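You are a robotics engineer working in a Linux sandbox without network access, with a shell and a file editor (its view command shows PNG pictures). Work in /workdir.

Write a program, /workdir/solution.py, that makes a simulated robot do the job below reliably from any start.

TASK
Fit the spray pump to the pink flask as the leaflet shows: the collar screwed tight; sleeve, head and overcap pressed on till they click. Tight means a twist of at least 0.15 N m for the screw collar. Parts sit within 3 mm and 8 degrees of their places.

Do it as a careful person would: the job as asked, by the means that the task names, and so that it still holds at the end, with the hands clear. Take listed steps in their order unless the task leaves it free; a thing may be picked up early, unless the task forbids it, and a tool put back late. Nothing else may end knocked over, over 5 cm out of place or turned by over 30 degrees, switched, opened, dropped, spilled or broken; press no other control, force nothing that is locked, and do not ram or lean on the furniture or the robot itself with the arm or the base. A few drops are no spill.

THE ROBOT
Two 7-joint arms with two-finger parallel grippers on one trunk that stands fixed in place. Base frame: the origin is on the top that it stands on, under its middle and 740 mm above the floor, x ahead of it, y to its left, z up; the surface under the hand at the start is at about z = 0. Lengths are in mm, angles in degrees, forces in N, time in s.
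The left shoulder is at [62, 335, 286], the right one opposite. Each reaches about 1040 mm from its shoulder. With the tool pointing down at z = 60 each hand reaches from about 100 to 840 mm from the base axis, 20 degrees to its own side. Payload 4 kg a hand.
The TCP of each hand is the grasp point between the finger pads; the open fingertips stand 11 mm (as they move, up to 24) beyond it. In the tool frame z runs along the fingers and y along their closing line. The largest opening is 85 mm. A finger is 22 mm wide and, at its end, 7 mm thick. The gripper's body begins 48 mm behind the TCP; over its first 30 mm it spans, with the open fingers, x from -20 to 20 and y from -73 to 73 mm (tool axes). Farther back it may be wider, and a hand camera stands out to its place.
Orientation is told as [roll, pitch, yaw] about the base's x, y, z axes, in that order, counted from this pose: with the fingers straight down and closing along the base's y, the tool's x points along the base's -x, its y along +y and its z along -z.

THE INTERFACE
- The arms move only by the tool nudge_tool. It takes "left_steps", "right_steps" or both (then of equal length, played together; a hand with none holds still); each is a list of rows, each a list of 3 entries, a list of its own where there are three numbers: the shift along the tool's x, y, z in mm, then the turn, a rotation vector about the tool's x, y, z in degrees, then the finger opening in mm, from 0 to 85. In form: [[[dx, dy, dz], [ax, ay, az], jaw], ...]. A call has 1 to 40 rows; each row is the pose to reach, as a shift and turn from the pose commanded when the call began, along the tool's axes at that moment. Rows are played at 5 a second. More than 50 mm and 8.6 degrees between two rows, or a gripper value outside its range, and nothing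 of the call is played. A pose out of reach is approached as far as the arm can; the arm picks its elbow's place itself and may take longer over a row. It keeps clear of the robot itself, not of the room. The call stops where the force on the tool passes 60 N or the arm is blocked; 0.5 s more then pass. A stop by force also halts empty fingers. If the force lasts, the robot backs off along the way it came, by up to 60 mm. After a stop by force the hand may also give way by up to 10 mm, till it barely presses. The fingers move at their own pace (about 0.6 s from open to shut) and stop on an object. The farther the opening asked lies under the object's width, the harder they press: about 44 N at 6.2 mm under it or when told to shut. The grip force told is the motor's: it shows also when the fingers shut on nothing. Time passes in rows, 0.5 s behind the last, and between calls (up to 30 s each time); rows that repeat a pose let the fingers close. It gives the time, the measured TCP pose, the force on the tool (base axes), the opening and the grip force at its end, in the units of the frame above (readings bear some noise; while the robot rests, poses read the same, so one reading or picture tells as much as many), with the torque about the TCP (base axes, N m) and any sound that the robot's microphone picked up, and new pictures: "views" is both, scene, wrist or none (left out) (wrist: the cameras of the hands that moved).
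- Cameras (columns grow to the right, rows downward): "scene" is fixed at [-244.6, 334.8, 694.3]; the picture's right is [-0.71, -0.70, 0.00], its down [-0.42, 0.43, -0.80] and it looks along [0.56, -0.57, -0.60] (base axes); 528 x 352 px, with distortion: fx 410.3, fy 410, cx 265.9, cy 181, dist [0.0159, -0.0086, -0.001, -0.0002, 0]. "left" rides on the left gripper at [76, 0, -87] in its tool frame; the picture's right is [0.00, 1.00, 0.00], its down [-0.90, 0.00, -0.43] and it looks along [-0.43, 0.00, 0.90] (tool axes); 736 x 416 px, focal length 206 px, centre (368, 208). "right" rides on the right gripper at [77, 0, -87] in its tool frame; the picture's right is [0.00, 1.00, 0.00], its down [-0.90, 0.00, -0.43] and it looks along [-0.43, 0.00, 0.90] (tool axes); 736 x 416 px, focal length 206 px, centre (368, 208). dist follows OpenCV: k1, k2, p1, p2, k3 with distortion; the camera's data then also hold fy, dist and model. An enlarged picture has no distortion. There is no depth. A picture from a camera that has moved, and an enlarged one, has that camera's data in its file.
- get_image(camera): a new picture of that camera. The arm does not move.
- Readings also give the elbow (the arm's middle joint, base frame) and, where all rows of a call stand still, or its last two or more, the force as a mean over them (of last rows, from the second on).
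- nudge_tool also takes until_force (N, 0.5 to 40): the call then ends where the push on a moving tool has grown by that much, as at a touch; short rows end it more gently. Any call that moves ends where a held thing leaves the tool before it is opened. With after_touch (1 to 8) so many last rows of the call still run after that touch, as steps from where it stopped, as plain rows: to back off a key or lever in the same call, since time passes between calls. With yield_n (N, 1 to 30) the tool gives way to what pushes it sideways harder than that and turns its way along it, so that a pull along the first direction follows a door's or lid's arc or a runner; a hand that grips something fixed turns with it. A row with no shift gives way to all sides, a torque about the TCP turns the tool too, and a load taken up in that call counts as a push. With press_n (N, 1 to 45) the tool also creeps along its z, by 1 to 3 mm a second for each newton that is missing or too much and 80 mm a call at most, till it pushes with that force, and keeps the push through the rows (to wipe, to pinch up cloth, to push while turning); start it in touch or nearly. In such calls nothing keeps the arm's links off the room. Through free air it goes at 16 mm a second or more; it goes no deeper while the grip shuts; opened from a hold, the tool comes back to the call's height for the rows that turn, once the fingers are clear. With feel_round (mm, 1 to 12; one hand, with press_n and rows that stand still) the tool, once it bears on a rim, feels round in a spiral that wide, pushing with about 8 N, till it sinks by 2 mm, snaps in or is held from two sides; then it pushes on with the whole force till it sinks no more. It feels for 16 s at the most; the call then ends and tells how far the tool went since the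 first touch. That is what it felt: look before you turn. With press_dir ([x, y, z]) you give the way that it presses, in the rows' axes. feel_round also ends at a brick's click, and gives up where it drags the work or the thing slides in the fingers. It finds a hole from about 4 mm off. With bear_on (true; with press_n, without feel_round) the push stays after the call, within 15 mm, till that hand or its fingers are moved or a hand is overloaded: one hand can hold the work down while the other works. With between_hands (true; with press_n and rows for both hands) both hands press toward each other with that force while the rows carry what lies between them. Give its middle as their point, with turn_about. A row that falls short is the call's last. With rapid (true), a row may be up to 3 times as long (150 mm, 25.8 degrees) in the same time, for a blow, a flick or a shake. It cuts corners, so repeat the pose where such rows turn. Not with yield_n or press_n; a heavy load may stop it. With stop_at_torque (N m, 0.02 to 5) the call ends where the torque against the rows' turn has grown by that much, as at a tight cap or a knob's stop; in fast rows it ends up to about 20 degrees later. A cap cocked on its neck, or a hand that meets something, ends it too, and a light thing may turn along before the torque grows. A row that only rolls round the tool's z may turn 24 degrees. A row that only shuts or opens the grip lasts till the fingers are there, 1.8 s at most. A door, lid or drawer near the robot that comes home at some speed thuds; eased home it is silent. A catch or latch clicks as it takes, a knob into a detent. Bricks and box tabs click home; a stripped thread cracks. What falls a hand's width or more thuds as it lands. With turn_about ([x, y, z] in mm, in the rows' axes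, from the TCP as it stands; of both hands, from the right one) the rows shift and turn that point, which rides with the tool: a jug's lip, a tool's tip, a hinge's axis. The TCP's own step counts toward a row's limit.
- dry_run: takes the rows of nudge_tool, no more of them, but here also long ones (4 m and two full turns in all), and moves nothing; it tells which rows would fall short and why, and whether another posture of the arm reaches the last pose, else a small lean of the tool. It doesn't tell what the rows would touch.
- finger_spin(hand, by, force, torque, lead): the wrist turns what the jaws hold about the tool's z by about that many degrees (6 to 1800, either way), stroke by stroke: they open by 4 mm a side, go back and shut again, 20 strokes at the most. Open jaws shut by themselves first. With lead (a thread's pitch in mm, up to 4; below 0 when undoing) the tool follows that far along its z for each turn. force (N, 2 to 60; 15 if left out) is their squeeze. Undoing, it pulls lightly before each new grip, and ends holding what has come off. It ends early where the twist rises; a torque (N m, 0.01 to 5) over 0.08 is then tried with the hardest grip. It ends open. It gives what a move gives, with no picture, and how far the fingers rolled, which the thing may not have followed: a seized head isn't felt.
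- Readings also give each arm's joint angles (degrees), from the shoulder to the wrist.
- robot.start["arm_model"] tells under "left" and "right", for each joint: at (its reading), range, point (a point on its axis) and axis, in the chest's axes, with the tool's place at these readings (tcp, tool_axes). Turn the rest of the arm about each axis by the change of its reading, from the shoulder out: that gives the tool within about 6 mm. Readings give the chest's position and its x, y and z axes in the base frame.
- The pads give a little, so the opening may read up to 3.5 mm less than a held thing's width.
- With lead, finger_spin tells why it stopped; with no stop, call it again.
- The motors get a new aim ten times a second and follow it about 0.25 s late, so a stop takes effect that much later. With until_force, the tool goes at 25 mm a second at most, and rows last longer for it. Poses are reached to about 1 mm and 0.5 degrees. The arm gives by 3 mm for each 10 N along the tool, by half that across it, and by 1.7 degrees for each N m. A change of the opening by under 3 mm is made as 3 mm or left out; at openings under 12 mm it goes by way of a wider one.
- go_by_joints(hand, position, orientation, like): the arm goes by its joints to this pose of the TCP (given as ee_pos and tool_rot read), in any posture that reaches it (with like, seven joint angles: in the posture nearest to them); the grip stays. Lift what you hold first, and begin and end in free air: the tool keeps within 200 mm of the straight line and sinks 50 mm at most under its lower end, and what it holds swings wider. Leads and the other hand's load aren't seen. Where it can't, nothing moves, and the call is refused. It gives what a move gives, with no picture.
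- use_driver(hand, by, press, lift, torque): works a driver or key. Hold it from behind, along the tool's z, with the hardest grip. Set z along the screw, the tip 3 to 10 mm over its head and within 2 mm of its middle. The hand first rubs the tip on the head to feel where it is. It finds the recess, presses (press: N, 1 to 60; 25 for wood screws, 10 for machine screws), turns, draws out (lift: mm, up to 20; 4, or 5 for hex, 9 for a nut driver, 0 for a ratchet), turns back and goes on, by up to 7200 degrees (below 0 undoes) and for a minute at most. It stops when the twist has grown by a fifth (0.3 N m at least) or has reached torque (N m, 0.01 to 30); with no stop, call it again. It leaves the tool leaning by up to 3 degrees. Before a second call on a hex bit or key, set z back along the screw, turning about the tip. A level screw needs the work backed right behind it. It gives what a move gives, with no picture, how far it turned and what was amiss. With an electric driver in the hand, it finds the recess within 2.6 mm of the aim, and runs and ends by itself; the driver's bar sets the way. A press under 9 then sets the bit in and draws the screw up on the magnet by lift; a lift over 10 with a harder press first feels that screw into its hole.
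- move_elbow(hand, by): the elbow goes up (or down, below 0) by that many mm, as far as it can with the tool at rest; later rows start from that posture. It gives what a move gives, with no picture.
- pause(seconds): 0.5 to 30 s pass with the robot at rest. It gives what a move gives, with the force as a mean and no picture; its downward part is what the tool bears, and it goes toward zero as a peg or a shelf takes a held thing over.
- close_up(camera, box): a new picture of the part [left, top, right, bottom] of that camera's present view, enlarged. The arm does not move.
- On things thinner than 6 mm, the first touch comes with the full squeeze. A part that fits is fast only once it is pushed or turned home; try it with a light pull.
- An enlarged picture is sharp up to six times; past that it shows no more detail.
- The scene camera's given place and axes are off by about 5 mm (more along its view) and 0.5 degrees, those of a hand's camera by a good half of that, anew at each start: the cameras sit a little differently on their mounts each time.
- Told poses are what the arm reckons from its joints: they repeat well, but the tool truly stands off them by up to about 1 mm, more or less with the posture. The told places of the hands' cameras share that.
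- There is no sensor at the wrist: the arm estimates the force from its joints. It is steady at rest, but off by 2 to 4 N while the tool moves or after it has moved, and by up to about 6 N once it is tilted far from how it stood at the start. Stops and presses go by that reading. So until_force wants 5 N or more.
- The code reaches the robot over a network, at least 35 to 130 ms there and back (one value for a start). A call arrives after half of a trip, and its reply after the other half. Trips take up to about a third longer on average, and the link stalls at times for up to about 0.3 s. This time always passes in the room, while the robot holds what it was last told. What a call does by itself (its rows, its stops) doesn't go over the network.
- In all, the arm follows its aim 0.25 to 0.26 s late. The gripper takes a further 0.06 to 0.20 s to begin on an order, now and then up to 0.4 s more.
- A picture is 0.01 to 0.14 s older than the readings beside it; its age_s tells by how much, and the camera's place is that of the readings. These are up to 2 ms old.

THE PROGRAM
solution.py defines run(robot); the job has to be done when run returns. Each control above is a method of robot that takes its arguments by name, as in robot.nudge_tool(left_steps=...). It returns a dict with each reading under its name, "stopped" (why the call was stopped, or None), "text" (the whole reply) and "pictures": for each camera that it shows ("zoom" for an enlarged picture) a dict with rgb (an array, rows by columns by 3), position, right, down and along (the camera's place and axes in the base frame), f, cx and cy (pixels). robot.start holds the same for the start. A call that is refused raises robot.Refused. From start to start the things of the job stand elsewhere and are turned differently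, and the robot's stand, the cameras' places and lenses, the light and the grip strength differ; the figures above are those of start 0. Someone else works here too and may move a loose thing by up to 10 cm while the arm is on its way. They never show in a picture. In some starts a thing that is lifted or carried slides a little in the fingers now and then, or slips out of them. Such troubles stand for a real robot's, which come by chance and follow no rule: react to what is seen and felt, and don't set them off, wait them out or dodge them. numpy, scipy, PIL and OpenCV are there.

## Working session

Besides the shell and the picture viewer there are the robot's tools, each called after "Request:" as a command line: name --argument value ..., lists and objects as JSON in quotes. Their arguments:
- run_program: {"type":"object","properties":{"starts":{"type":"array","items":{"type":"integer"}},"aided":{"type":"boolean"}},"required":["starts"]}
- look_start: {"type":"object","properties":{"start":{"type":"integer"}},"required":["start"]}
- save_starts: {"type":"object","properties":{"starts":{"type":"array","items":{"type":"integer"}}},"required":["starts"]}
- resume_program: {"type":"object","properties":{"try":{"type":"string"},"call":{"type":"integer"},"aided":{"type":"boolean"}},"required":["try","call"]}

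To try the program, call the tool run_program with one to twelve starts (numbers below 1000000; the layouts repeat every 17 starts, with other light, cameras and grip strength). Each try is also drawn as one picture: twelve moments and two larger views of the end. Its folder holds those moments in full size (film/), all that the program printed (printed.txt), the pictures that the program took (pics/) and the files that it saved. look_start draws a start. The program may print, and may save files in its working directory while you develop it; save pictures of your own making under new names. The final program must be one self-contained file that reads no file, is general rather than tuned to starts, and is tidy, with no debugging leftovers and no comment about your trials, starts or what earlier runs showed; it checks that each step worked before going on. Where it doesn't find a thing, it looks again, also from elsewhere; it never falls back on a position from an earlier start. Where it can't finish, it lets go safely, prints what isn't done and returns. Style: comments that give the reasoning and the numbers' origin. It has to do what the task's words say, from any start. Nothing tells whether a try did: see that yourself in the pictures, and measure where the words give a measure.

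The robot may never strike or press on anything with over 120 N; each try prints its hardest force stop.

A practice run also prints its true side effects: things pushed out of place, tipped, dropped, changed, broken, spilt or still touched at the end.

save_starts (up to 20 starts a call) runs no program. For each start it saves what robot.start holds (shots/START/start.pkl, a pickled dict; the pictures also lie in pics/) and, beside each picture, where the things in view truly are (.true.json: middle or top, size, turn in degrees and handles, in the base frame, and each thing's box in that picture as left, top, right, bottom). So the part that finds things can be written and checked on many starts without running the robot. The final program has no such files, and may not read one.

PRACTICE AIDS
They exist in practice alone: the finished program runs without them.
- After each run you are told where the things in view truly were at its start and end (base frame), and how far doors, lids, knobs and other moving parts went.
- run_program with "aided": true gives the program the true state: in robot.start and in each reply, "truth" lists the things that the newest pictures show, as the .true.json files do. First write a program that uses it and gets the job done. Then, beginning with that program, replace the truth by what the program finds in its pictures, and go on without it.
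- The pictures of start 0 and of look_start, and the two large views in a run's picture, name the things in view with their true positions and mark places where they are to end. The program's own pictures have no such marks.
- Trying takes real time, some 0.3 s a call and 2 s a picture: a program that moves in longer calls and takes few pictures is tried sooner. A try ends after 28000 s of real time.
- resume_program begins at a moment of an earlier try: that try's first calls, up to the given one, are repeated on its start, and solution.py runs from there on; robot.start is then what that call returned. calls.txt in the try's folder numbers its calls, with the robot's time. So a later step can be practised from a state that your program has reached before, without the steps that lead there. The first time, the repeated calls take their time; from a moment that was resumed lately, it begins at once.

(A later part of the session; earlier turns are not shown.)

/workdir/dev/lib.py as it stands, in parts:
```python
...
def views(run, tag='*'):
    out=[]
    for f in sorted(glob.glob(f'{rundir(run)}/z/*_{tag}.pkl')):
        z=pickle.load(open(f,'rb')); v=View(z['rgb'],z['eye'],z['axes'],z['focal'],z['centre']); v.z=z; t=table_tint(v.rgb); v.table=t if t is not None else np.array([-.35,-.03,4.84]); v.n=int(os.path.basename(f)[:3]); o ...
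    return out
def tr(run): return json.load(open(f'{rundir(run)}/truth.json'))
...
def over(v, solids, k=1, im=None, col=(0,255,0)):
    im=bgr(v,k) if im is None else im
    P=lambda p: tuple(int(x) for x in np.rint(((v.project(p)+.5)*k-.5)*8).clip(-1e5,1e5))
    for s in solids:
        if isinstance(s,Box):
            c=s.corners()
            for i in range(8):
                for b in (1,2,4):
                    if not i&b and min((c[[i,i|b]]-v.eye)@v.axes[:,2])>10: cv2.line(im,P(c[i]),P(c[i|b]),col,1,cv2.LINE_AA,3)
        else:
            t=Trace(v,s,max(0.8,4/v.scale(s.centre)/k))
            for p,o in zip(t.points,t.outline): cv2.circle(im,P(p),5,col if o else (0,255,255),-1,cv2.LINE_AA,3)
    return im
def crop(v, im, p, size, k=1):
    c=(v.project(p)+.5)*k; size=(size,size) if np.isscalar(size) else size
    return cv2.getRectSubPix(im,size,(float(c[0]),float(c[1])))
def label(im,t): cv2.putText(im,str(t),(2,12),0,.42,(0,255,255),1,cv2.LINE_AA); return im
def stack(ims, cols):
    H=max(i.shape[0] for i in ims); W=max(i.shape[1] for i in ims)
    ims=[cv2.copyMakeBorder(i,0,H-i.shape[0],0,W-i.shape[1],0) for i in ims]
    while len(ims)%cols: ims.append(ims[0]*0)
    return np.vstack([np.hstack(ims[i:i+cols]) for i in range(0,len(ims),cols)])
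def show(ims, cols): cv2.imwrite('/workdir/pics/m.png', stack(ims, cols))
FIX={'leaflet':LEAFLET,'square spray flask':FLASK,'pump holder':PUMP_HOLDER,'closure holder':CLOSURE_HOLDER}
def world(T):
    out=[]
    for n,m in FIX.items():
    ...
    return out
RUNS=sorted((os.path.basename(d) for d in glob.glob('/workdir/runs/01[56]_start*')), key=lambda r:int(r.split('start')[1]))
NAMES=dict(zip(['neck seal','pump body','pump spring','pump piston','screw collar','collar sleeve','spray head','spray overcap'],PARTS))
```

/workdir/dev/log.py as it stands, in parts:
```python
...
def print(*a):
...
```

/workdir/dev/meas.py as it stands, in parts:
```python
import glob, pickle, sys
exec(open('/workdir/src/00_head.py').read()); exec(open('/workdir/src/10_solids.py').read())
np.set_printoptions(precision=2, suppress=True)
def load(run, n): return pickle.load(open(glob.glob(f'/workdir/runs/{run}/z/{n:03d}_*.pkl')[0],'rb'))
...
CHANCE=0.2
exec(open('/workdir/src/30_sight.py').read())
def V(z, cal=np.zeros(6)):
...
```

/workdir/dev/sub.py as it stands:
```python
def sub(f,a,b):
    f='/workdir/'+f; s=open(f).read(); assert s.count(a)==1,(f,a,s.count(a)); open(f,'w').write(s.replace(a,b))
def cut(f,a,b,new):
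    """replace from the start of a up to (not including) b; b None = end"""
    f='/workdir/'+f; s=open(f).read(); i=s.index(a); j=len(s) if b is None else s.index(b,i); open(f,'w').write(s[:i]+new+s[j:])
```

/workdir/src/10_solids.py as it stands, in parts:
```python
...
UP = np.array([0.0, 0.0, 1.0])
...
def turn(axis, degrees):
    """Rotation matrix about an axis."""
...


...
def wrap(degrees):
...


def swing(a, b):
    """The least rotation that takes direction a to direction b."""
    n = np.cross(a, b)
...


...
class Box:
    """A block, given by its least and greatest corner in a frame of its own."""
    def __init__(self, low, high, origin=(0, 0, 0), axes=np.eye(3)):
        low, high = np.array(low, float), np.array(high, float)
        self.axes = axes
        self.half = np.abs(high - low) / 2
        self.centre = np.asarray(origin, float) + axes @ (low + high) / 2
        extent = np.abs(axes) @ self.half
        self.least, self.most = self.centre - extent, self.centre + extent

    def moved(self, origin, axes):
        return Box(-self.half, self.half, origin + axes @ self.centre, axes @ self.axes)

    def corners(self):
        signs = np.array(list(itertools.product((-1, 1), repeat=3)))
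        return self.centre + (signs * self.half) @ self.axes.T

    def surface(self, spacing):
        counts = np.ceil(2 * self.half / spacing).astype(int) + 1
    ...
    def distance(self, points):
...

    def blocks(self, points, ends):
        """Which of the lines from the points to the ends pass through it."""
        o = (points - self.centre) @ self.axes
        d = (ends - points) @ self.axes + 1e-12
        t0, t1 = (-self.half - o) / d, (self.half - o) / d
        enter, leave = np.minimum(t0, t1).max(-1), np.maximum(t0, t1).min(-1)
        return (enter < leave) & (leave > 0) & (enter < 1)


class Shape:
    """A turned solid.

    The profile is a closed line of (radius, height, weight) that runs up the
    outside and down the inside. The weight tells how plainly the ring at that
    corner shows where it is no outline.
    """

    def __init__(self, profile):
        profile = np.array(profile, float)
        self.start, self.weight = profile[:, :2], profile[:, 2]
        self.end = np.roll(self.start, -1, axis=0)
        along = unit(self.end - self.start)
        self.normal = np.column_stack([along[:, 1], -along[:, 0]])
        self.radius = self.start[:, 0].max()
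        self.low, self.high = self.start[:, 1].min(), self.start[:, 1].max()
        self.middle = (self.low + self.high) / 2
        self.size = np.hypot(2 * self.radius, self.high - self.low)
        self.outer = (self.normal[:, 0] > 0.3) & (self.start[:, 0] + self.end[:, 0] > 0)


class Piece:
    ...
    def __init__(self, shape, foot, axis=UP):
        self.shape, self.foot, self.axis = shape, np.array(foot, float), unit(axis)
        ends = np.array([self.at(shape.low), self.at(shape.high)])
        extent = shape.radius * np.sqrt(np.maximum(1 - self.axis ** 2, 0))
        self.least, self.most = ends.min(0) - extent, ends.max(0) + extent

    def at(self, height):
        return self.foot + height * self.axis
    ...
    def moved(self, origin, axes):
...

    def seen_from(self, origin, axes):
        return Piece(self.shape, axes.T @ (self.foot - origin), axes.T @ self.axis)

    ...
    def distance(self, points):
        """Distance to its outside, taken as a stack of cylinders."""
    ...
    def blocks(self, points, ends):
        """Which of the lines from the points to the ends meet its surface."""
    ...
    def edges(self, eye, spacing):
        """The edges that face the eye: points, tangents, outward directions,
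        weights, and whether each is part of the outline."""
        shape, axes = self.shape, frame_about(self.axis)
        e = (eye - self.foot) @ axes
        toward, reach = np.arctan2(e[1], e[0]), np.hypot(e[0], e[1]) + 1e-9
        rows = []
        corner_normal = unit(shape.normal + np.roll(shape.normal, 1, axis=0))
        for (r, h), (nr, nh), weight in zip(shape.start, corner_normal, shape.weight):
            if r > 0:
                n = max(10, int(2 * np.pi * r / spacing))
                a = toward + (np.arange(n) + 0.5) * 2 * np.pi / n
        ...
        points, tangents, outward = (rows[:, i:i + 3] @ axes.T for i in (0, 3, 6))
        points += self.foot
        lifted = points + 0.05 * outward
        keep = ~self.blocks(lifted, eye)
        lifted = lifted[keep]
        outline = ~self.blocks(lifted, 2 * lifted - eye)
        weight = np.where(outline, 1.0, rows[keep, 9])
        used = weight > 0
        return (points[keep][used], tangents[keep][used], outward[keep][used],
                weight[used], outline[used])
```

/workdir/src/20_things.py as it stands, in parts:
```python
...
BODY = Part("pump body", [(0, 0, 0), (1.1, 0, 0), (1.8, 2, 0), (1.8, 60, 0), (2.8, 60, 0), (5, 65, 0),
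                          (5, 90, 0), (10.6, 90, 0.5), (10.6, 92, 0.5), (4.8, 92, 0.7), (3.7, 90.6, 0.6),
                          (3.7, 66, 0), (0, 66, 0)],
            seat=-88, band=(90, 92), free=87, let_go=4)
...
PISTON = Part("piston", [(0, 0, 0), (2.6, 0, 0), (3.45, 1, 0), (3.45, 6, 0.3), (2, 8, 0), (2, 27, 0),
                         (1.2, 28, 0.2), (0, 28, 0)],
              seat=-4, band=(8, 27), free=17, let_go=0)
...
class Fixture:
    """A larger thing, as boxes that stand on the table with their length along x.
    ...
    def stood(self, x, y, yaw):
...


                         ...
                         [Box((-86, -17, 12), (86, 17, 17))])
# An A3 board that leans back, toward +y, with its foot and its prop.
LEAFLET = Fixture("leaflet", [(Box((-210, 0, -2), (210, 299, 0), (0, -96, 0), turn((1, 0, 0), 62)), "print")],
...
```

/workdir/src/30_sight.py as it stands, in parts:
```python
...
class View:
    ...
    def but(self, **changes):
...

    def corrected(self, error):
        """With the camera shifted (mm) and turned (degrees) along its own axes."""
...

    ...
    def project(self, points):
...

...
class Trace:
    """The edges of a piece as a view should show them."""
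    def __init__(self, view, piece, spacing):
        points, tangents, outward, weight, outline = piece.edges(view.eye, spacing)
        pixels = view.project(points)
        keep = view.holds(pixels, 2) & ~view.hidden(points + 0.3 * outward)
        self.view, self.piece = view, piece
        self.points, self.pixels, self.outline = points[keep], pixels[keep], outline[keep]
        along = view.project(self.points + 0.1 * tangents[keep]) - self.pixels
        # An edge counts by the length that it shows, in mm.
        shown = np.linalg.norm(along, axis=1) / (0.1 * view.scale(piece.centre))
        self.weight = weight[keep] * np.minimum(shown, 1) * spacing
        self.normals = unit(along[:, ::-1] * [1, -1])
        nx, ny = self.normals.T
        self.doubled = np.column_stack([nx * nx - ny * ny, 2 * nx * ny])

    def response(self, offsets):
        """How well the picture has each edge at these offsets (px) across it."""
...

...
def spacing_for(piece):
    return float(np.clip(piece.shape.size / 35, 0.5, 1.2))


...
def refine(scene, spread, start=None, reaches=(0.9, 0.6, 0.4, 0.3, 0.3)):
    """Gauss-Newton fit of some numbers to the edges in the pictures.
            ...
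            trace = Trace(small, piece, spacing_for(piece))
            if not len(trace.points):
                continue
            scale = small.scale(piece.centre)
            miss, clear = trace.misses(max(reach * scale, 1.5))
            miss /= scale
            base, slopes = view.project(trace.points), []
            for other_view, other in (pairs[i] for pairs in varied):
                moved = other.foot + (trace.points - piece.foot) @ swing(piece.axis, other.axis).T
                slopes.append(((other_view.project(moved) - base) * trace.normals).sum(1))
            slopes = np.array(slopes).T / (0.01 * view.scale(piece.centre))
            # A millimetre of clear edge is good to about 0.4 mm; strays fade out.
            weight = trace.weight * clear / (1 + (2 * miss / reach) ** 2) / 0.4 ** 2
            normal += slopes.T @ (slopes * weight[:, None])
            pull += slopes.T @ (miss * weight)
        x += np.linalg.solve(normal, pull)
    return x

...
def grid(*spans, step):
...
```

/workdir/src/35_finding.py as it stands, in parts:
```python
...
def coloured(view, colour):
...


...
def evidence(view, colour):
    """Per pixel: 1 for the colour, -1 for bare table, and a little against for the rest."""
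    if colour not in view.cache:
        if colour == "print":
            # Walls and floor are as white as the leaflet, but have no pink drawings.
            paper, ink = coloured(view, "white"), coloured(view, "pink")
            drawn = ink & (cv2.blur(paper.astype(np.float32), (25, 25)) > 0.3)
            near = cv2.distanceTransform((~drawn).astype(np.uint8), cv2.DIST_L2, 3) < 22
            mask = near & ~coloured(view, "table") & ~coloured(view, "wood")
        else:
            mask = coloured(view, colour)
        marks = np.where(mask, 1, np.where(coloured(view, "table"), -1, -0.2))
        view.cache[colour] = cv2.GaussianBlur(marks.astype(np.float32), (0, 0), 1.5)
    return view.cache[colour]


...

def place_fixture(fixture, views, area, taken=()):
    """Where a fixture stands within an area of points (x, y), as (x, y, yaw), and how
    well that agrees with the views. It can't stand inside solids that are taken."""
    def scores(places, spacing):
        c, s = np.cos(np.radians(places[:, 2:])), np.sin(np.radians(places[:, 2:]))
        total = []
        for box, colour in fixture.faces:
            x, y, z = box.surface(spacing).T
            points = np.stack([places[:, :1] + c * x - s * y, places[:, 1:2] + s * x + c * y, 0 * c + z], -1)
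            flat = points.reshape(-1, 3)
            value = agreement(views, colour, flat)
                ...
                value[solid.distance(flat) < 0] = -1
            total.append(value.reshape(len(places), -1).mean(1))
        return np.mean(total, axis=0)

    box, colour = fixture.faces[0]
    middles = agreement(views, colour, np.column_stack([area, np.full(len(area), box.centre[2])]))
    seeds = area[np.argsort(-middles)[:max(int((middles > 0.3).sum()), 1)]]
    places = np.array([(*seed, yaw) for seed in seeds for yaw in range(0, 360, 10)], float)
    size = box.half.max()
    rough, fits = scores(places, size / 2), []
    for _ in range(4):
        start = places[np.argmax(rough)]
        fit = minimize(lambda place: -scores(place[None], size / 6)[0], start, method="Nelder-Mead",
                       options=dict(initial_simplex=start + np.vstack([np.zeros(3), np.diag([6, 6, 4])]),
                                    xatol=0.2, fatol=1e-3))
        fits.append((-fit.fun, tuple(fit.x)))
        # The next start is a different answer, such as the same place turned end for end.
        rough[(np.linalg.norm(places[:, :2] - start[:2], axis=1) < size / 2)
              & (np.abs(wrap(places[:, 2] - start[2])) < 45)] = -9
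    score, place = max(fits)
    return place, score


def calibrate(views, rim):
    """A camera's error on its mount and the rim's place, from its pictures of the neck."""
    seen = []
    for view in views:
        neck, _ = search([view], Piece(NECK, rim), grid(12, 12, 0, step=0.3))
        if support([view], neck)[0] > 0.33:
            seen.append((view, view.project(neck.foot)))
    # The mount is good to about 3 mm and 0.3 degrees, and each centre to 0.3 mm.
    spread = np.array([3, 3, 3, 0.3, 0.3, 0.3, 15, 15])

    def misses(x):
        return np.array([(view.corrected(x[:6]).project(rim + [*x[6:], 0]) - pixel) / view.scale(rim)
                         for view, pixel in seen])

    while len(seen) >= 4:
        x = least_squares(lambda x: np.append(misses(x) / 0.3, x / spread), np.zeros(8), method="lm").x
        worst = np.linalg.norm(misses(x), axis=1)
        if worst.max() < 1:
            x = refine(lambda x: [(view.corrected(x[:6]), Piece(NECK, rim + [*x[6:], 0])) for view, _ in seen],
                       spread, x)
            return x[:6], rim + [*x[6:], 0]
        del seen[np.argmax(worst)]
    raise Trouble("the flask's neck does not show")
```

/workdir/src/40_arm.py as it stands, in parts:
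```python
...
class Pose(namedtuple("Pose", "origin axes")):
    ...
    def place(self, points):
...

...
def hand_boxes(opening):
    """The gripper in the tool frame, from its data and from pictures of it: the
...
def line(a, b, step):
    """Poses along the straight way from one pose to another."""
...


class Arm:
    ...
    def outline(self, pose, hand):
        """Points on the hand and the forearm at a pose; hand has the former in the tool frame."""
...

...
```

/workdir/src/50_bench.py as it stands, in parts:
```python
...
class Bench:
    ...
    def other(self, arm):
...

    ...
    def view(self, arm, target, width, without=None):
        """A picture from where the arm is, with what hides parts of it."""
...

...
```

View /workdir/pics/m.png

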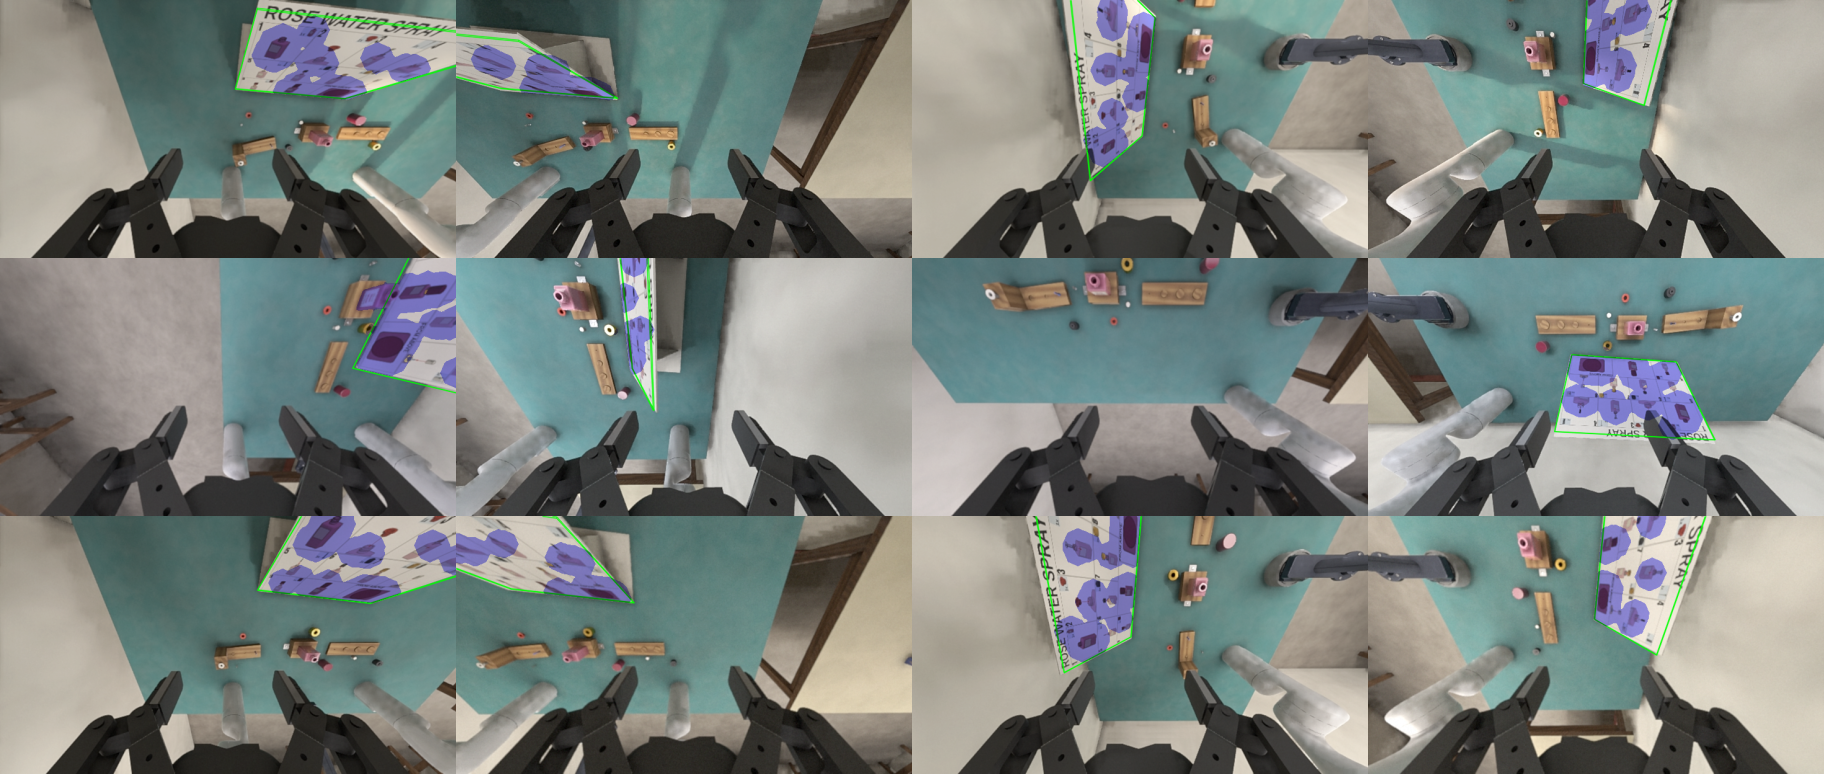

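```bash
cd /workdir/dev && python3 - <<'E'
from sub import *
cut('src/35_finding.py','''            near = cv2.distanceTransform''','''        else:
            mask = coloured''','''            near = cv2.distanceTransform((~drawn).astype(np.uint8), cv2.DIST_L2, 3) < 0.25 * view.focal
            mask = near & ~coloured(view, "table") & ~coloured(view, "wood")
''')
sub('src/35_finding.py','def place_fixture(fixture, views, area, taken=()):','def place_fixture(fixture, views, area, taken=(), facing=None):')
sub('src/35_finding.py','''It can't stand inside solids that are taken."""''','''It can't stand inside solids that are taken, and
    its front, toward -y, may have to face a point."""''')
sub('src/35_finding.py','''    size = box.half.max()
''','''    if facing is not None:
        bearing = np.degrees(np.arctan2(*(places[:, :2] - facing[:2]).T[::-1]))
        places = places[np.abs(wrap(places[:, 2] + 90 - bearing)) < 70]
    size = box.half.max()
''')
E
cat > t6.py <<'E'
from lib import *
area=grid(450,600,step=15)+[500,0]
for r in RUNS:
    T=tr(r)['first']; vs=views(r,'over'); t0=time.time(); out=[]; f=None
    for n in ('square spray flask','leaflet'):
        a=area if n!='leaflet' else grid(450,600,step=40)+[500,0]
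        p,s=place_fixture(FIX[n],vs,a,facing=f); t=T[n]; f=np.array(p)
        out.append(f"{(np.array(p[:2])-t['centre'][:2])@turn(UP,t['yaw'])[:2,:2]} {wrap(p[2]-t['yaw']):.1f} s{s:.2f} {time.time()-t0:.1f}s")
    F=T['square spray flask']; t=T['leaflet']
    print(r[9:],*out,(np.array(t['centre'][:2])-F['centre'][:2])@turn(UP,F['yaw'])[:2,:2], wrap(t['yaw']-F['yaw']),sep=' | ')
E
python3 t6.py
```

```text
17 | [ 2.46 -1.55] -0.2 s0.43 0.6s | [0.68 4.49] -0.6 s0.78 0.9s | [-47. 269.] | 2.0
18 | [-1.28  0.78] -0.1 s0.43 0.4s | [-0.96  8.47] 0.1 s0.77 0.7s | [-131.  258.] | 8.0
19 | [ 2.95 -4.15] -0.3 s0.41 0.5s | [-0.23  4.43] -0.1 s0.78 0.8s | [ 57. 267.] | -14.0
20 | [-0.99  0.89] 0.2 s0.42 0.5s | [-2.95  8.89] -0.8 s0.74 0.7s | [-21. 230.] | -8.0
21 | [ 2.75 -3.06] 179.7 s0.45 0.5s | [-0.12  4.73] -0.6 s0.81 0.7s | [-104.  246.] | -5.0
22 | [ 1.88 -4.23] -0.3 s0.42 0.5s | [0.62 5.32] -0.5 s0.80 0.7s | [ 72. 247.] | 3.0
23 | [ 0.21 -1.43] 0.5 s0.44 0.4s | [-7.4   6.36] -0.6 s0.76 0.7s | [-94. 240.] | 5.0
24 | [-3.37  1.73] 1.1 s0.41 0.5s | [-16.46  15.67] -3.6 s0.80 0.7s | [ 13. 205.] | -4.0
25 | [-1.89 -2.52] 1.0 s0.43 0.5s | [-0.83  6.66] 0.6 s0.79 0.8s | [ 21. 291.] | -6.0
26 | [ 0.03 -1.37] -0.4 s0.42 0.5s | [-2.3   4.85] -0.8 s0.76 0.8s | [-38. 212.] | 7.0
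27 | [ 1.37 -3.78] 0.4 s0.44 0.4s | [3.25 4.21] -0.4 s0.80 0.7s | [ 72. 274.] | 3.0
28 | [-1.26 -2.65] 1.1 s0.44 0.4s | [-3.92  4.45] -1.3 s0.80 0.7s | [ 24. 259.] | -8.0
29 | [ 0.2  -2.75] 0.2 s0.44 0.5s | [-0.05  5.21] 0.8 s0.80 0.8s | [ 30. 265.] | 7.0
30 | [-2.96 -2.71] 1.8 s0.38 0.5s | [3.7 4.9] 0.5 s0.69 0.8s | [127. 214.] | -6.0
31 | [-2.5  -0.41] -0.2 s0.44 0.5s | [-1.58 24.83] -2.1 s0.75 0.7s | [-98. 206.] | 2.0
32 | [-3.85 -0.4 ] -0.3 s0.39 0.4s | [0.1  9.86] -1.2 s0.77 0.7s | [ 21. 241.] | -3.0
33 | [ 1.29 -2.22] 0.2 s0.44 0.5s | [-1.62 14.8 ] -1.6 s0.77 0.8s | [ 40. 277.] | 6.0
```

```bash
cd /workdir/dev && python3 - <<'E'
from sub import *
cut('src/20_things.py','# An A3 board','TABLE = ','''# An A3 board that leans back, toward +y, with bare table before it, its foot and its prop.
LEAFLET = Fixture("leaflet", [(Box((-210, 0, -2), (210, 299, 0), (0, -96, 0), turn((1, 0, 0), 62)), "print"),
                              (Box((-210, -140, -1), (210, -100, 0)), "table")],
                  [Box((-210, -96, 0), (210, 97, 6)), Box((-210, 0, 0), (210, 97, 170))])
''')
E
cat > t8.py <<'E'
from lib import *
C=pickle.load(open('cal.pkl','rb'))
def cv(r,tag): 
    vs=[v.corrected(C[r,v.z['side']][0]) for v in views(r,tag)]
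    for v in vs: v.solids=[b.moved(v.z['p'],v.z['R']) for b in hand_boxes(v.z['w'])]
    return vs
if __name__=='__main__':
  for r in RUNS:
    T=tr(r)['first']; ov=cv(r,'over'); tl=cv(r,'tile'); t0=time.time(); out=[]; F=T['square spray flask']
    area=(grid(420,170,0,step=12)@turn(UP,F['yaw']).T)[:,:2]+F['centre'][:2]; taken=[]
    for n in ('leaflet','square spray flask','pump holder','closure holder'):
        t=T[n]
        if n=='leaflet': p,s=place_fixture(FIX[n],ov,grid(450,600,step=40)+[500,0],facing=np.array(F['centre']))
        else: p,s=place_fixture(FIX[n],ov+tl,area,taken)
        taken+=FIX[n].stood(*p)
        out.append(f"{(np.array(p[:2])-t['centre'][:2])@turn(UP,t['yaw'])[:2,:2]} {wrap(p[2]-t['yaw']):.1f} s{s:.2f}")
    print(r[9:],*out,f'{time.time()-t0:.1f}s',sep=' | ')
E
python3 t8.py
```

```text
17 | [ 7.  -5.3] -0.2 s0.78 | [ 1.75 -1.24] 0.2 s0.46 | [ 2.25 -1.14] -0.1 s0.66 | [0.09 0.91] 179.9 s0.62 | 3.0s
18 | [13.25 -4.84] -0.0 s0.77 | [-2.33  1.66] 0.8 s0.47 | [ 3.06 -0.76] -0.4 s0.65 | [0.28 0.73] -180.0 s0.65 | 3.0s
19 | [ 0.89 -4.51] 0.6 s0.79 | [ 0.16 -3.01] -0.3 s0.45 | [ 1.34 -2.94] -0.8 s0.65 | [-6.72 -4.01] -0.3 s0.61 | 3.1s
20 | [-5.5  -2.63] -0.5 s0.76 | [-1.73  0.04] 0.8 s0.43 | [0.35 0.78] -0.4 s0.66 | [ 0.76 -0.88] 179.8 s0.63 | 2.9s
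21 | [13.08 -5.19] 0.2 s0.78 | [ 1.17 -0.15] 0.4 s0.48 | [ 3.72 -0.88] -0.6 s0.65 | [0.3  0.27] -0.2 s0.70 | 3.1s
22 | [ 3.87 -3.63] -0.8 s0.78 | [-0.45  0.52] -0.2 s0.49 | [ 2.01 -0.8 ] -4.5 s0.62 | [1.77 0.59] 0.2 s0.64 | 2.8s
23 | [13.68 -6.21] 0.7 s0.74 | [ 2.41 -0.81] 0.3 s0.48 | [ 1.3  -1.95] -0.6 s0.58 | [-0.01 -0.22] 179.9 s0.62 | 2.8s
24 | [-0.25 -1.77] -0.4 s0.70 | [1.33 2.32] 0.0 s0.47 | [-1.05  1.6 ] -0.5 s0.65 | [2.5  0.34] 0.4 s0.67 | 2.7s
25 | [-3.9  -3.63] 0.1 s0.77 | [-2.69 -0.52] -179.7 s0.48 | [-0.39  0.14] 0.6 s0.64 | [0.6  0.02] 0.0 s0.69 | 2.8s
26 | [ 5.04 -3.69] -0.6 s0.77 | [1.17 0.2 ] 0.5 s0.46 | [2.63 0.38] -0.2 s0.66 | [0.4  0.24] -0.0 s0.60 | 2.8s
27 | [ 3.11 -2.86] -0.5 s0.80 | [-0.82 -1.19] 0.2 s0.46 | [ 1.37 -1.43] 0.7 s0.66 | [ 0.6  -0.12] -0.1 s0.64 | 2.6s
28 | [-5.06 -4.83] -0.2 s0.78 | [-2.24 -0.79] 0.4 s0.48 | [ 1.49 -1.72] -2.8 s0.69 | [ 1.43 -0.26] 0.3 s0.65 | 2.9s
29 | [-2.59 -3.3 ] 0.5 s0.79 | [-1.57 -1.48] 179.7 s0.44 | [ 4.28 -2.76] -0.8 s0.64 | [ 1.3  -0.76] 179.1 s0.65 | 2.7s
30 | [ 5.92 -4.82] 0.1 s0.73 | [-2.92 -1.11] 179.7 s0.44 | [ 2.42 -1.3 ] 0.4 s0.66 | [ 2.4  -0.24] 0.1 s0.66 | 2.8s
31 | [45.49 -5.03] 0.2 s0.69 | [-0.06  0.06] -0.0 s0.45 | [1.93 0.39] 0.3 s0.63 | [2.15 0.76] 179.8 s0.69 | 2.9s
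32 | [-1.86 -4.34] -0.0 s0.78 | [-0.5  -1.51] 0.0 s0.41 | [ 0.57 -0.25] -0.6 s0.60 | [ 1.25 -0.17] -0.2 s0.61 | 2.8s
33 | [ 1.98 -4.67] -0.2 s0.77 | [-1.52 -0.89] 179.8 s0.47 | [ 2.94 -0.49] -0.7 s0.68 | [ 1.37 -0.2 ] 0.5 s0.62 | 2.9s
```

```bash
cd /workdir/dev && cat > t9.py <<'E'
from lib import *
print(tr(RUNS[2])['first']['spray overcap'])
for r in RUNS:
    T=tr(r)['first']; W=world(T); out=[]
    for n,p in NAMES.items():
        if n not in T: out.append(n+' missing'); continue
        if p in (BODY,PISTON): continue
        t=T[n]; c=np.array(t['centre']); 
        d=min(s.distance(c[None])[0] for s in W)-p.shape.radius
        e=min(np.linalg.norm(c[:2]-T[m]['centre'][:2])-p.shape.radius-q.shape.radius for m,q in NAMES.items() if m!=n and m in T)
        if d<14 or e<25 or t['tilt']>3: out.append(f"{p.name} f{d:.0f} p{e:.0f} t{t['tilt']}")
    print(int(r[9:])%17,*out,sep=' | ')
E
python3 t9.py
```

```text
{'name': 'spray overcap', 'centre': [226.0, -154.0, 18.0], 'size': [37.0, 37.0, 41.0], 'yaw': 170.0, 'tilt': 90, 'foot_top_z': [-7.0, 43.0]}
0 | spring f13 p40 t0 | collar f12 p92 t0
1 | seal f13 p72 t0 | collar f39 p51 t180 | sleeve f13 p88 t0
2 | head f-3 p110 t0 | overcap f9 p110 t90
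3 | spring f13 p56 t90 | head f0 p129 t0
4 | head f10 p102 t0
5 | collar f5 p136 t27
6
7 | sleeve f-5 p74 t0
8 | head f10 p95 t0
9 | seal f-4 p131 t0 | overcap f2 p86 t0
10 | seal f11 p74 t0 | collar f5 p66 t0 | head f1 p105 t0
11 | sleeve f0 p145 t0 | head f9 p80 t90 | overcap f11 p145 t0
12 | seal f29 p23 t0 | collar f11 p65 t90 | sleeve f17 p23 t0 | overcap f9 p61 t90
13 | sleeve f4 p50 t0
14 | seal f-6 p81 t0 | head f0 p132 t0 | overcap f21 p103 t90
15 | collar f6 p66 t0 | sleeve f7 p158 t0
16 | sleeve f0 p82 t27
```

```bash
cd /workdir/dev && cat > t10.py <<'E'
from t8 import *
ims=[]
L={int(r[9:])%17:r for r in RUNS}
for l,tag in ((7,'sleeve'),(9,'seal'),(14,'seal'),(3,'head'),(14,'head'),(2,'head'),(5,'collar'),(16,'sleeve'),(10,'head')):
    r=L[l]; T=tr(r)['first']
    for v in cv(r,tag)[:2]:
        ims.append(label(over(v,world(T),k=.42),f'{l} {tag}'))
show(ims,6)
E
python3 t10.py
```

```text
(no output)
```

View /workdir/pics/m.png

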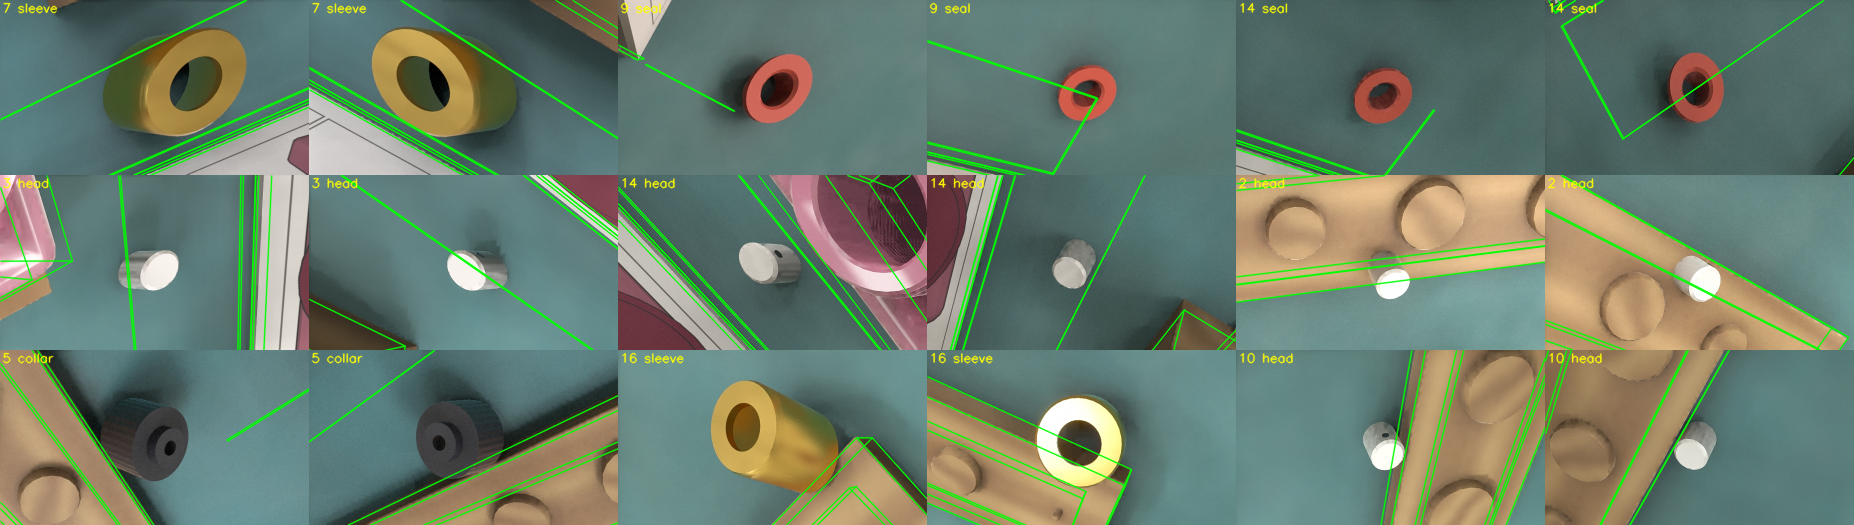

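```bash
cd /workdir/dev
python3 - <<'E'
from sub import *
sub('src/10_solids.py','''        self.least, self.most = self.centre - extent, self.centre + extent

    def moved(self, origin, axes):
        return Box(-self.half, self.half, origin + axes @ self.centre, axes @ self.axes)
''','''        self.least, self.most = self.centre - extent, self.centre + extent
        self.size = 2 * np.linalg.norm(self.half)

    def moved(self, origin, axes):
        return Box(-self.half, self.half, origin + axes @ self.centre, axes @ self.axes)

    def carry(self, points, other):
        """Where points on it go when it takes the other's place."""
        return other.centre + (points - self.centre) @ self.axes @ other.axes.T
''')
sub('src/10_solids.py','''        return (enter < leave) & (leave > 0) & (enter < 1)
''','''        return (enter < leave) & (leave > 0) & (enter < 1)

    def edges(self, eye, spacing):
        """The edges that face the eye: points, tangents, outward directions and weights."""
        e, basis, rows = (eye - self.centre) @ self.axes, np.eye(3), []
        for k, a, b in itertools.product(range(3), (-1, 1), (-1, 1)):
            sides = np.array([a * basis[k - 1], b * basis[k - 2]])
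            facing = (sides @ e > np.abs(sides) @ self.half).sum()
            if facing:
                for t in np.arange(spacing / 2 - self.half[k], self.half[k], spacing):
                    rows.append([*(sides.sum(0) * self.half + t * basis[k]), *basis[k],
                                 *sides.sum(0), 1 / facing])
        rows = np.reshape(rows, (-1, 10))
        points, tangents, outward = (rows[:, i:i + 3] @ self.axes.T for i in (0, 3, 6))
        return points + self.centre, tangents, outward, rows[:, 9]
''')
sub('src/10_solids.py','''        self.least, self.most = ends.min(0) - extent, ends.max(0) + extent
''','''        self.least, self.most = ends.min(0) - extent, ends.max(0) + extent
        self.size = np.hypot(2 * shape.radius, shape.high - shape.low)
''')
sub('src/10_solids.py','''        self.size = np.hypot(2 * self.radius, self.high - self.low)
''','')
sub('src/10_solids.py','''    def seen_from(self''','''    def carry(self, points, other):
        return other.foot + (points - self.foot) @ swing(self.axis, other.axis).T

    def seen_from(self''')
sub('src/10_solids.py','''        """The edges that face the eye: points, tangents, outward directions,
        weights, and whether each is part of the outline."""
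''','''        """As for a box: the rings at the profile's corners, and the side lines."""
''')
sub('src/10_solids.py','''        return (points[keep][used], tangents[keep][used], outward[keep][used],
                weight[used], outline[used])''','''        return points[keep][used], tangents[keep][used], outward[keep][used], weight[used]''')
sub('src/30_sight.py','points, tangents, outward, weight, outline = piece.edges','points, tangents, outward, weight = piece.edges')
sub('src/30_sight.py','self.points, self.pixels, self.outline = points[keep], pixels[keep], outline[keep]','self.points, self.pixels = points[keep], pixels[keep]')
sub('src/30_sight.py','np.clip(piece.shape.size / 35, 0.5, 1.2)','np.clip(piece.size / 35, 0.5, 1.2)')
sub('src/30_sight.py','''                moved = other.foot + (trace.points - piece.foot) @ swing(piece.axis, other.axis).T
                slopes.append(((other_view.project(moved) - base) * trace.normals).sum(1))''','''                moved = other_view.project(piece.carry(trace.points, other))
                slopes.append(((moved - base) * trace.normals).sum(1))''')
sub('dev/lib.py','''for p,o in zip(t.points,t.outline): cv2.circle(im,P(p),5,col if o else (0,255,255),-1,cv2.LINE_AA,3)''','''for p in t.points: cv2.circle(im,P(p),5,col,-1,cv2.LINE_AA,3)''')
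sub('src/35_finding.py','''def calibrate(views, rim):''','''def refine_fixture(fixture, views, place):
    """The place of a fixture to about half a millimetre, by the edges of its wooden blocks."""
    def scene(x):
        boxes = fixture.stood(*(place + x))
        return [(view.but(solids=view.solids + [other for other in boxes if other is not box]), box)
                for view in views for box, (_, colour) in zip(boxes, fixture.faces) if colour == "wood"]

    return place + refine(scene, [5, 5, 3], reaches=(6, 4, 3, 2, 1.2, 1))


def calibrate(views, rim):''')
sub('src/35_finding.py','''    return place, score
''','''    return np.array(place), score
''')
E
cat > t8.py <<'E'
from lib import *
C=pickle.load(open('cal.pkl','rb'))
def cv(r,tag): 
    vs=[v.corrected(C[r,v.z['side']][0]) for v in views(r,tag)]
    for v in vs: v.solids=[b.moved(v.z['p'],v.z['R']) for b in hand_boxes(v.z['w'])]
    return vs
L={int(r[9:])%17:r for r in RUNS}
if __name__=='__main__':
  PL={}
  for r in RUNS:
    T=tr(r)['first']; ov=cv(r,'over'); tl=cv(r,'tile'); t0=time.time(); out=[]; F=T['square spray flask']
    area=(grid(420,170,0,step=12)@turn(UP,F['yaw']).T)[:,:2]+F['centre'][:2]; taken=[]
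    for n in ('leaflet','square spray flask','pump holder','closure holder'):
        t=T[n]
        if n=='leaflet': p,s=place_fixture(FIX[n],ov,grid(450,600,step=40)+[500,0],facing=np.array(F['centre']))
        else:
            p,s=place_fixture(FIX[n],ov+tl,area,taken); p=refine_fixture(FIX[n],tl,p)
            out.append(f"{(np.array(p[:2])-t['centre'][:2])@turn(UP,t['yaw'])[:2,:2]} {wrap(p[2]-t['yaw']):.1f}")
        taken+=FIX[n].stood(*p); PL[r,n]=p
    print(r[9:],*out,f'{time.time()-t0:.1f}s',sep=' | ')
  pickle.dump(PL,open('pl.pkl','wb'))
E
python3 t8.py
```

```text
17 | [ 2.27 -3.39] 0.9 | [ 0.66 -0.88] -0.3 | [-0.23  0.96] 179.9 | 3.5s
18 | [-4.94  3.56] 0.4 | [0.23 0.56] -0.4 | [-0.83  0.52] -180.0 | 3.6s
19 | [ 0.8  -4.86] 0.2 | [ 0.24 -2.41] -0.7 | [-2.92 -1.33] -0.2 | 3.9s
20 | [-0.49  0.05] 3.8 | [-1.02  1.34] 0.1 | [-0.17 -0.89] 179.9 | 3.7s
21 | [ 3.65 -2.84] 0.5 | [ 1.76 -0.48] -0.5 | [-0.43  0.22] 0.1 | 3.9s
22 | [-2.77 -2.61] -0.5 | [1.33 0.17] -2.3 | [0.56 0.59] 0.2 | 3.7s
23 | [ 4.33 -3.31] -0.4 | [-0.54  0.1 ] -0.2 | [ 0.36 -0.16] 179.9 | 3.5s
24 | [2.67 3.97] -0.2 | [0.9  0.55] 0.2 | [ 1.13 -0.39] 0.0 | 3.7s
25 | [-6.57 -3.07] 179.8 | [-1.17  1.18] -0.1 | [0.3  0.17] 0.0 | 3.6s
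26 | [ 2.49 -2.95] 0.4 | [0.65 1.55] 0.0 | [0.31 0.07] -0.0 | 3.8s
27 | [ 0.03 -3.15] 0.9 | [-0.75 -0.65] 0.3 | [0.21 0.6 ] 0.2 | 3.7s
28 | [-5.94 -3.24] -0.0 | [-0.17 -0.41] -0.6 | [-0.97  0.09] 0.4 | 4.0s
29 | [-0.23 -2.94] -179.8 | [ 4.11 -2.26] -0.4 | [ 0.75 -0.4 ] 179.5 | 3.6s
30 | [-5.23 -3.92] 179.7 | [ 0.22 -0.33] 0.1 | [ 0.07 -0.37] 0.1 | 3.7s
31 | [ 1.64 -1.79] 0.1 | [-0.19  1.  ] 0.0 | [1.67 0.4 ] 179.6 | 3.8s
32 | [-0.01 -2.02] -0.1 | [-1.3  -0.86] -0.2 | [1.56 0.33] -0.4 | 3.6s
33 | [-2.19 -2.55] 179.7 | [-0.12  0.  ] -0.7 | [-0.17 -0.1 ] 0.3 | 3.8s
```

```bash
cd /workdir/dev && cat > t10.py <<'E'
from t8 import *
ims=[]
for l,n in ((1,'square spray flask'),(8,'square spray flask'),(5,'pump holder'),(12,'pump holder'),(2,'closure holder')):
    r=L[l]; T=tr(r)['first']; t=T[n]; c=np.array(t['centre'][:2]+[20.])
    vs=sorted(cv(r,'tile'),key=lambda v:np.linalg.norm(v.project(c)-[368,208]))[:2]
    for v in vs:
        k=1.6 if 'holder' in n else 2.2
        im=over(v,FIX[n].stood(*c[:2],t['yaw']),k=k); ims.append(label(crop(v,im,c,(460,400),k),f'{l} {n}'))
show(ims,4)
E
python3 t10.py
```

```text
(no output)
```

View /workdir/pics/m.png

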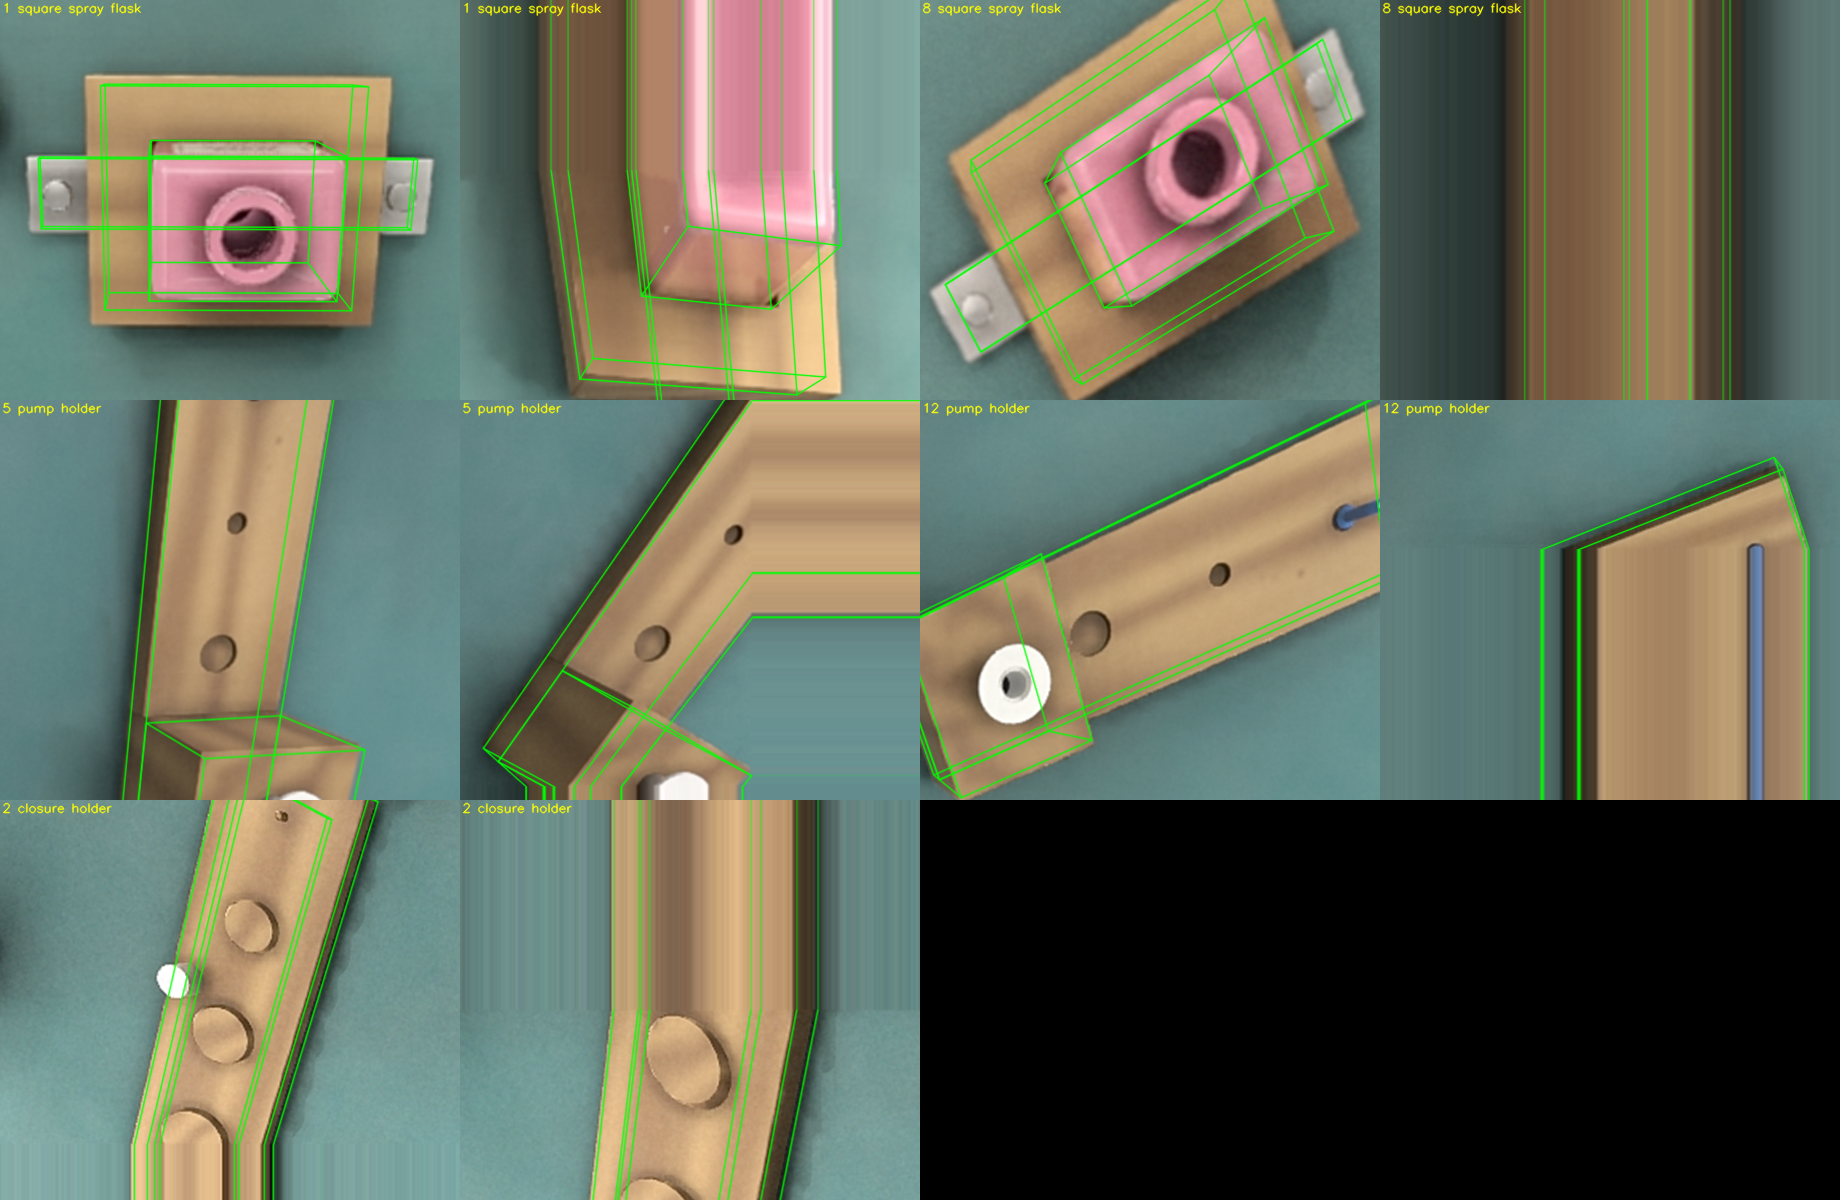

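```bash
cd /workdir/dev && cat > t11.py <<'E'
from t8 import *
D=[(tr(r)['first'],cv(r,'tile'),cv(r,'neck')) for r in RUNS]
def score(n,mk,d,neck=False):
    tot=0
    for T,tl,nk in D:
        t=T[n]; bs=[b.moved(np.array(t['centre'][:2]+[0.]),turn(UP,t['yaw'])) for b in mk(d)]
        c=bs[0].centre
        for v in sorted(tl,key=lambda v:np.linalg.norm(v.project(c)-[368,208]))[:2]:
            for b in bs:
                tr_=Trace(v.but(solids=v.solids+[o for o in bs if o is not b]),b,3.)
                if len(tr_.points): tot+=tr_.weight@tr_.response(np.linspace(-1,1,3)).mean(1)
    return tot
def fit(n,mk,d,rng=6):
    d=np.array(d,float)
    for it,st in enumerate((1.5,.5)):
        for i in range(len(d)):
            c=d[i]+np.arange(-4,5)*st; s=[score(n,mk,np.r_[d[:i],x,d[i+1:]]) for x in c]; d[i]=c[np.argmax(s)]
        print(n,d,max(s))
fit('square spray flask',lambda d:[Box((-d[0],-d[1],0),(d[0],d[1],d[2])),Box((-25,-18,30),(25,18,93))],[44,36,32])
fit('pump holder',lambda d:[Box((-92,-d[0],0),(92,d[0],d[1])),Box((-92,-d[0],d[1]),(d[2],d[0],82))],[28,20,-47])
fit('closure holder',lambda d:[Box((-d[0],-d[1],0),(d[0],d[1],d[2]))],[100,28,12])
E
time python3 t11.py
cat > t10.py <<'E'
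from t8 import *
ims=[]
# closure holder rectified at z=17, flask label side
for l in (0,5,9):
    r=L[l]; T=tr(r)['first']; t=T['closure holder']; c=np.array(t['centre'][:2]+[17.]); R=turn(UP,t['yaw'])
    v=sorted(cv(r,'tile'),key=lambda v:np.linalg.norm(v.project(c)-[368,208]))[0]
    g=np.stack(np.meshgrid(np.arange(-110,110,.25),np.arange(-35,35,.25),[0]),-1)[:,:,0]
    im=cv2.remap(bgr(v),v.project(c+g@R.T).astype('f4'),None,1)
    for x in range(-100,101,10): cv2.line(im,((x+110)*4,0),((x+110)*4,14 if x%50 else 30),(0,255,0))
    ims.append(im)
for l in (0,7,9):
    r=L[l]; T=tr(r)['first']; t=T['square spray flask']; c=np.array(t['centre'][:2]+[60.])
    ims.append(np.hstack([cv2.resize(crop(v,bgr(v),c,70),None,fx=3.1,fy=3.1) for v in cv(r,'over')]))
show(ims,2)
E
python3 t10.py
```

```text
square spray flask [45.5 36.  36.5] 5109.560827481639
square spray flask [45.  36.  36.5] 5195.319527695615
pump holder [ 28.   20.  -45.5] 6338.380822478705
pump holder [ 28.  20. -46.] 6341.566145281758
closure holder [100.   28.   10.5] 7498.120046363924
closure holder [100.  28.  11.] 7523.250026051032
real	0m31.610s
user	0m29.765s
sys	0m1.806s
```

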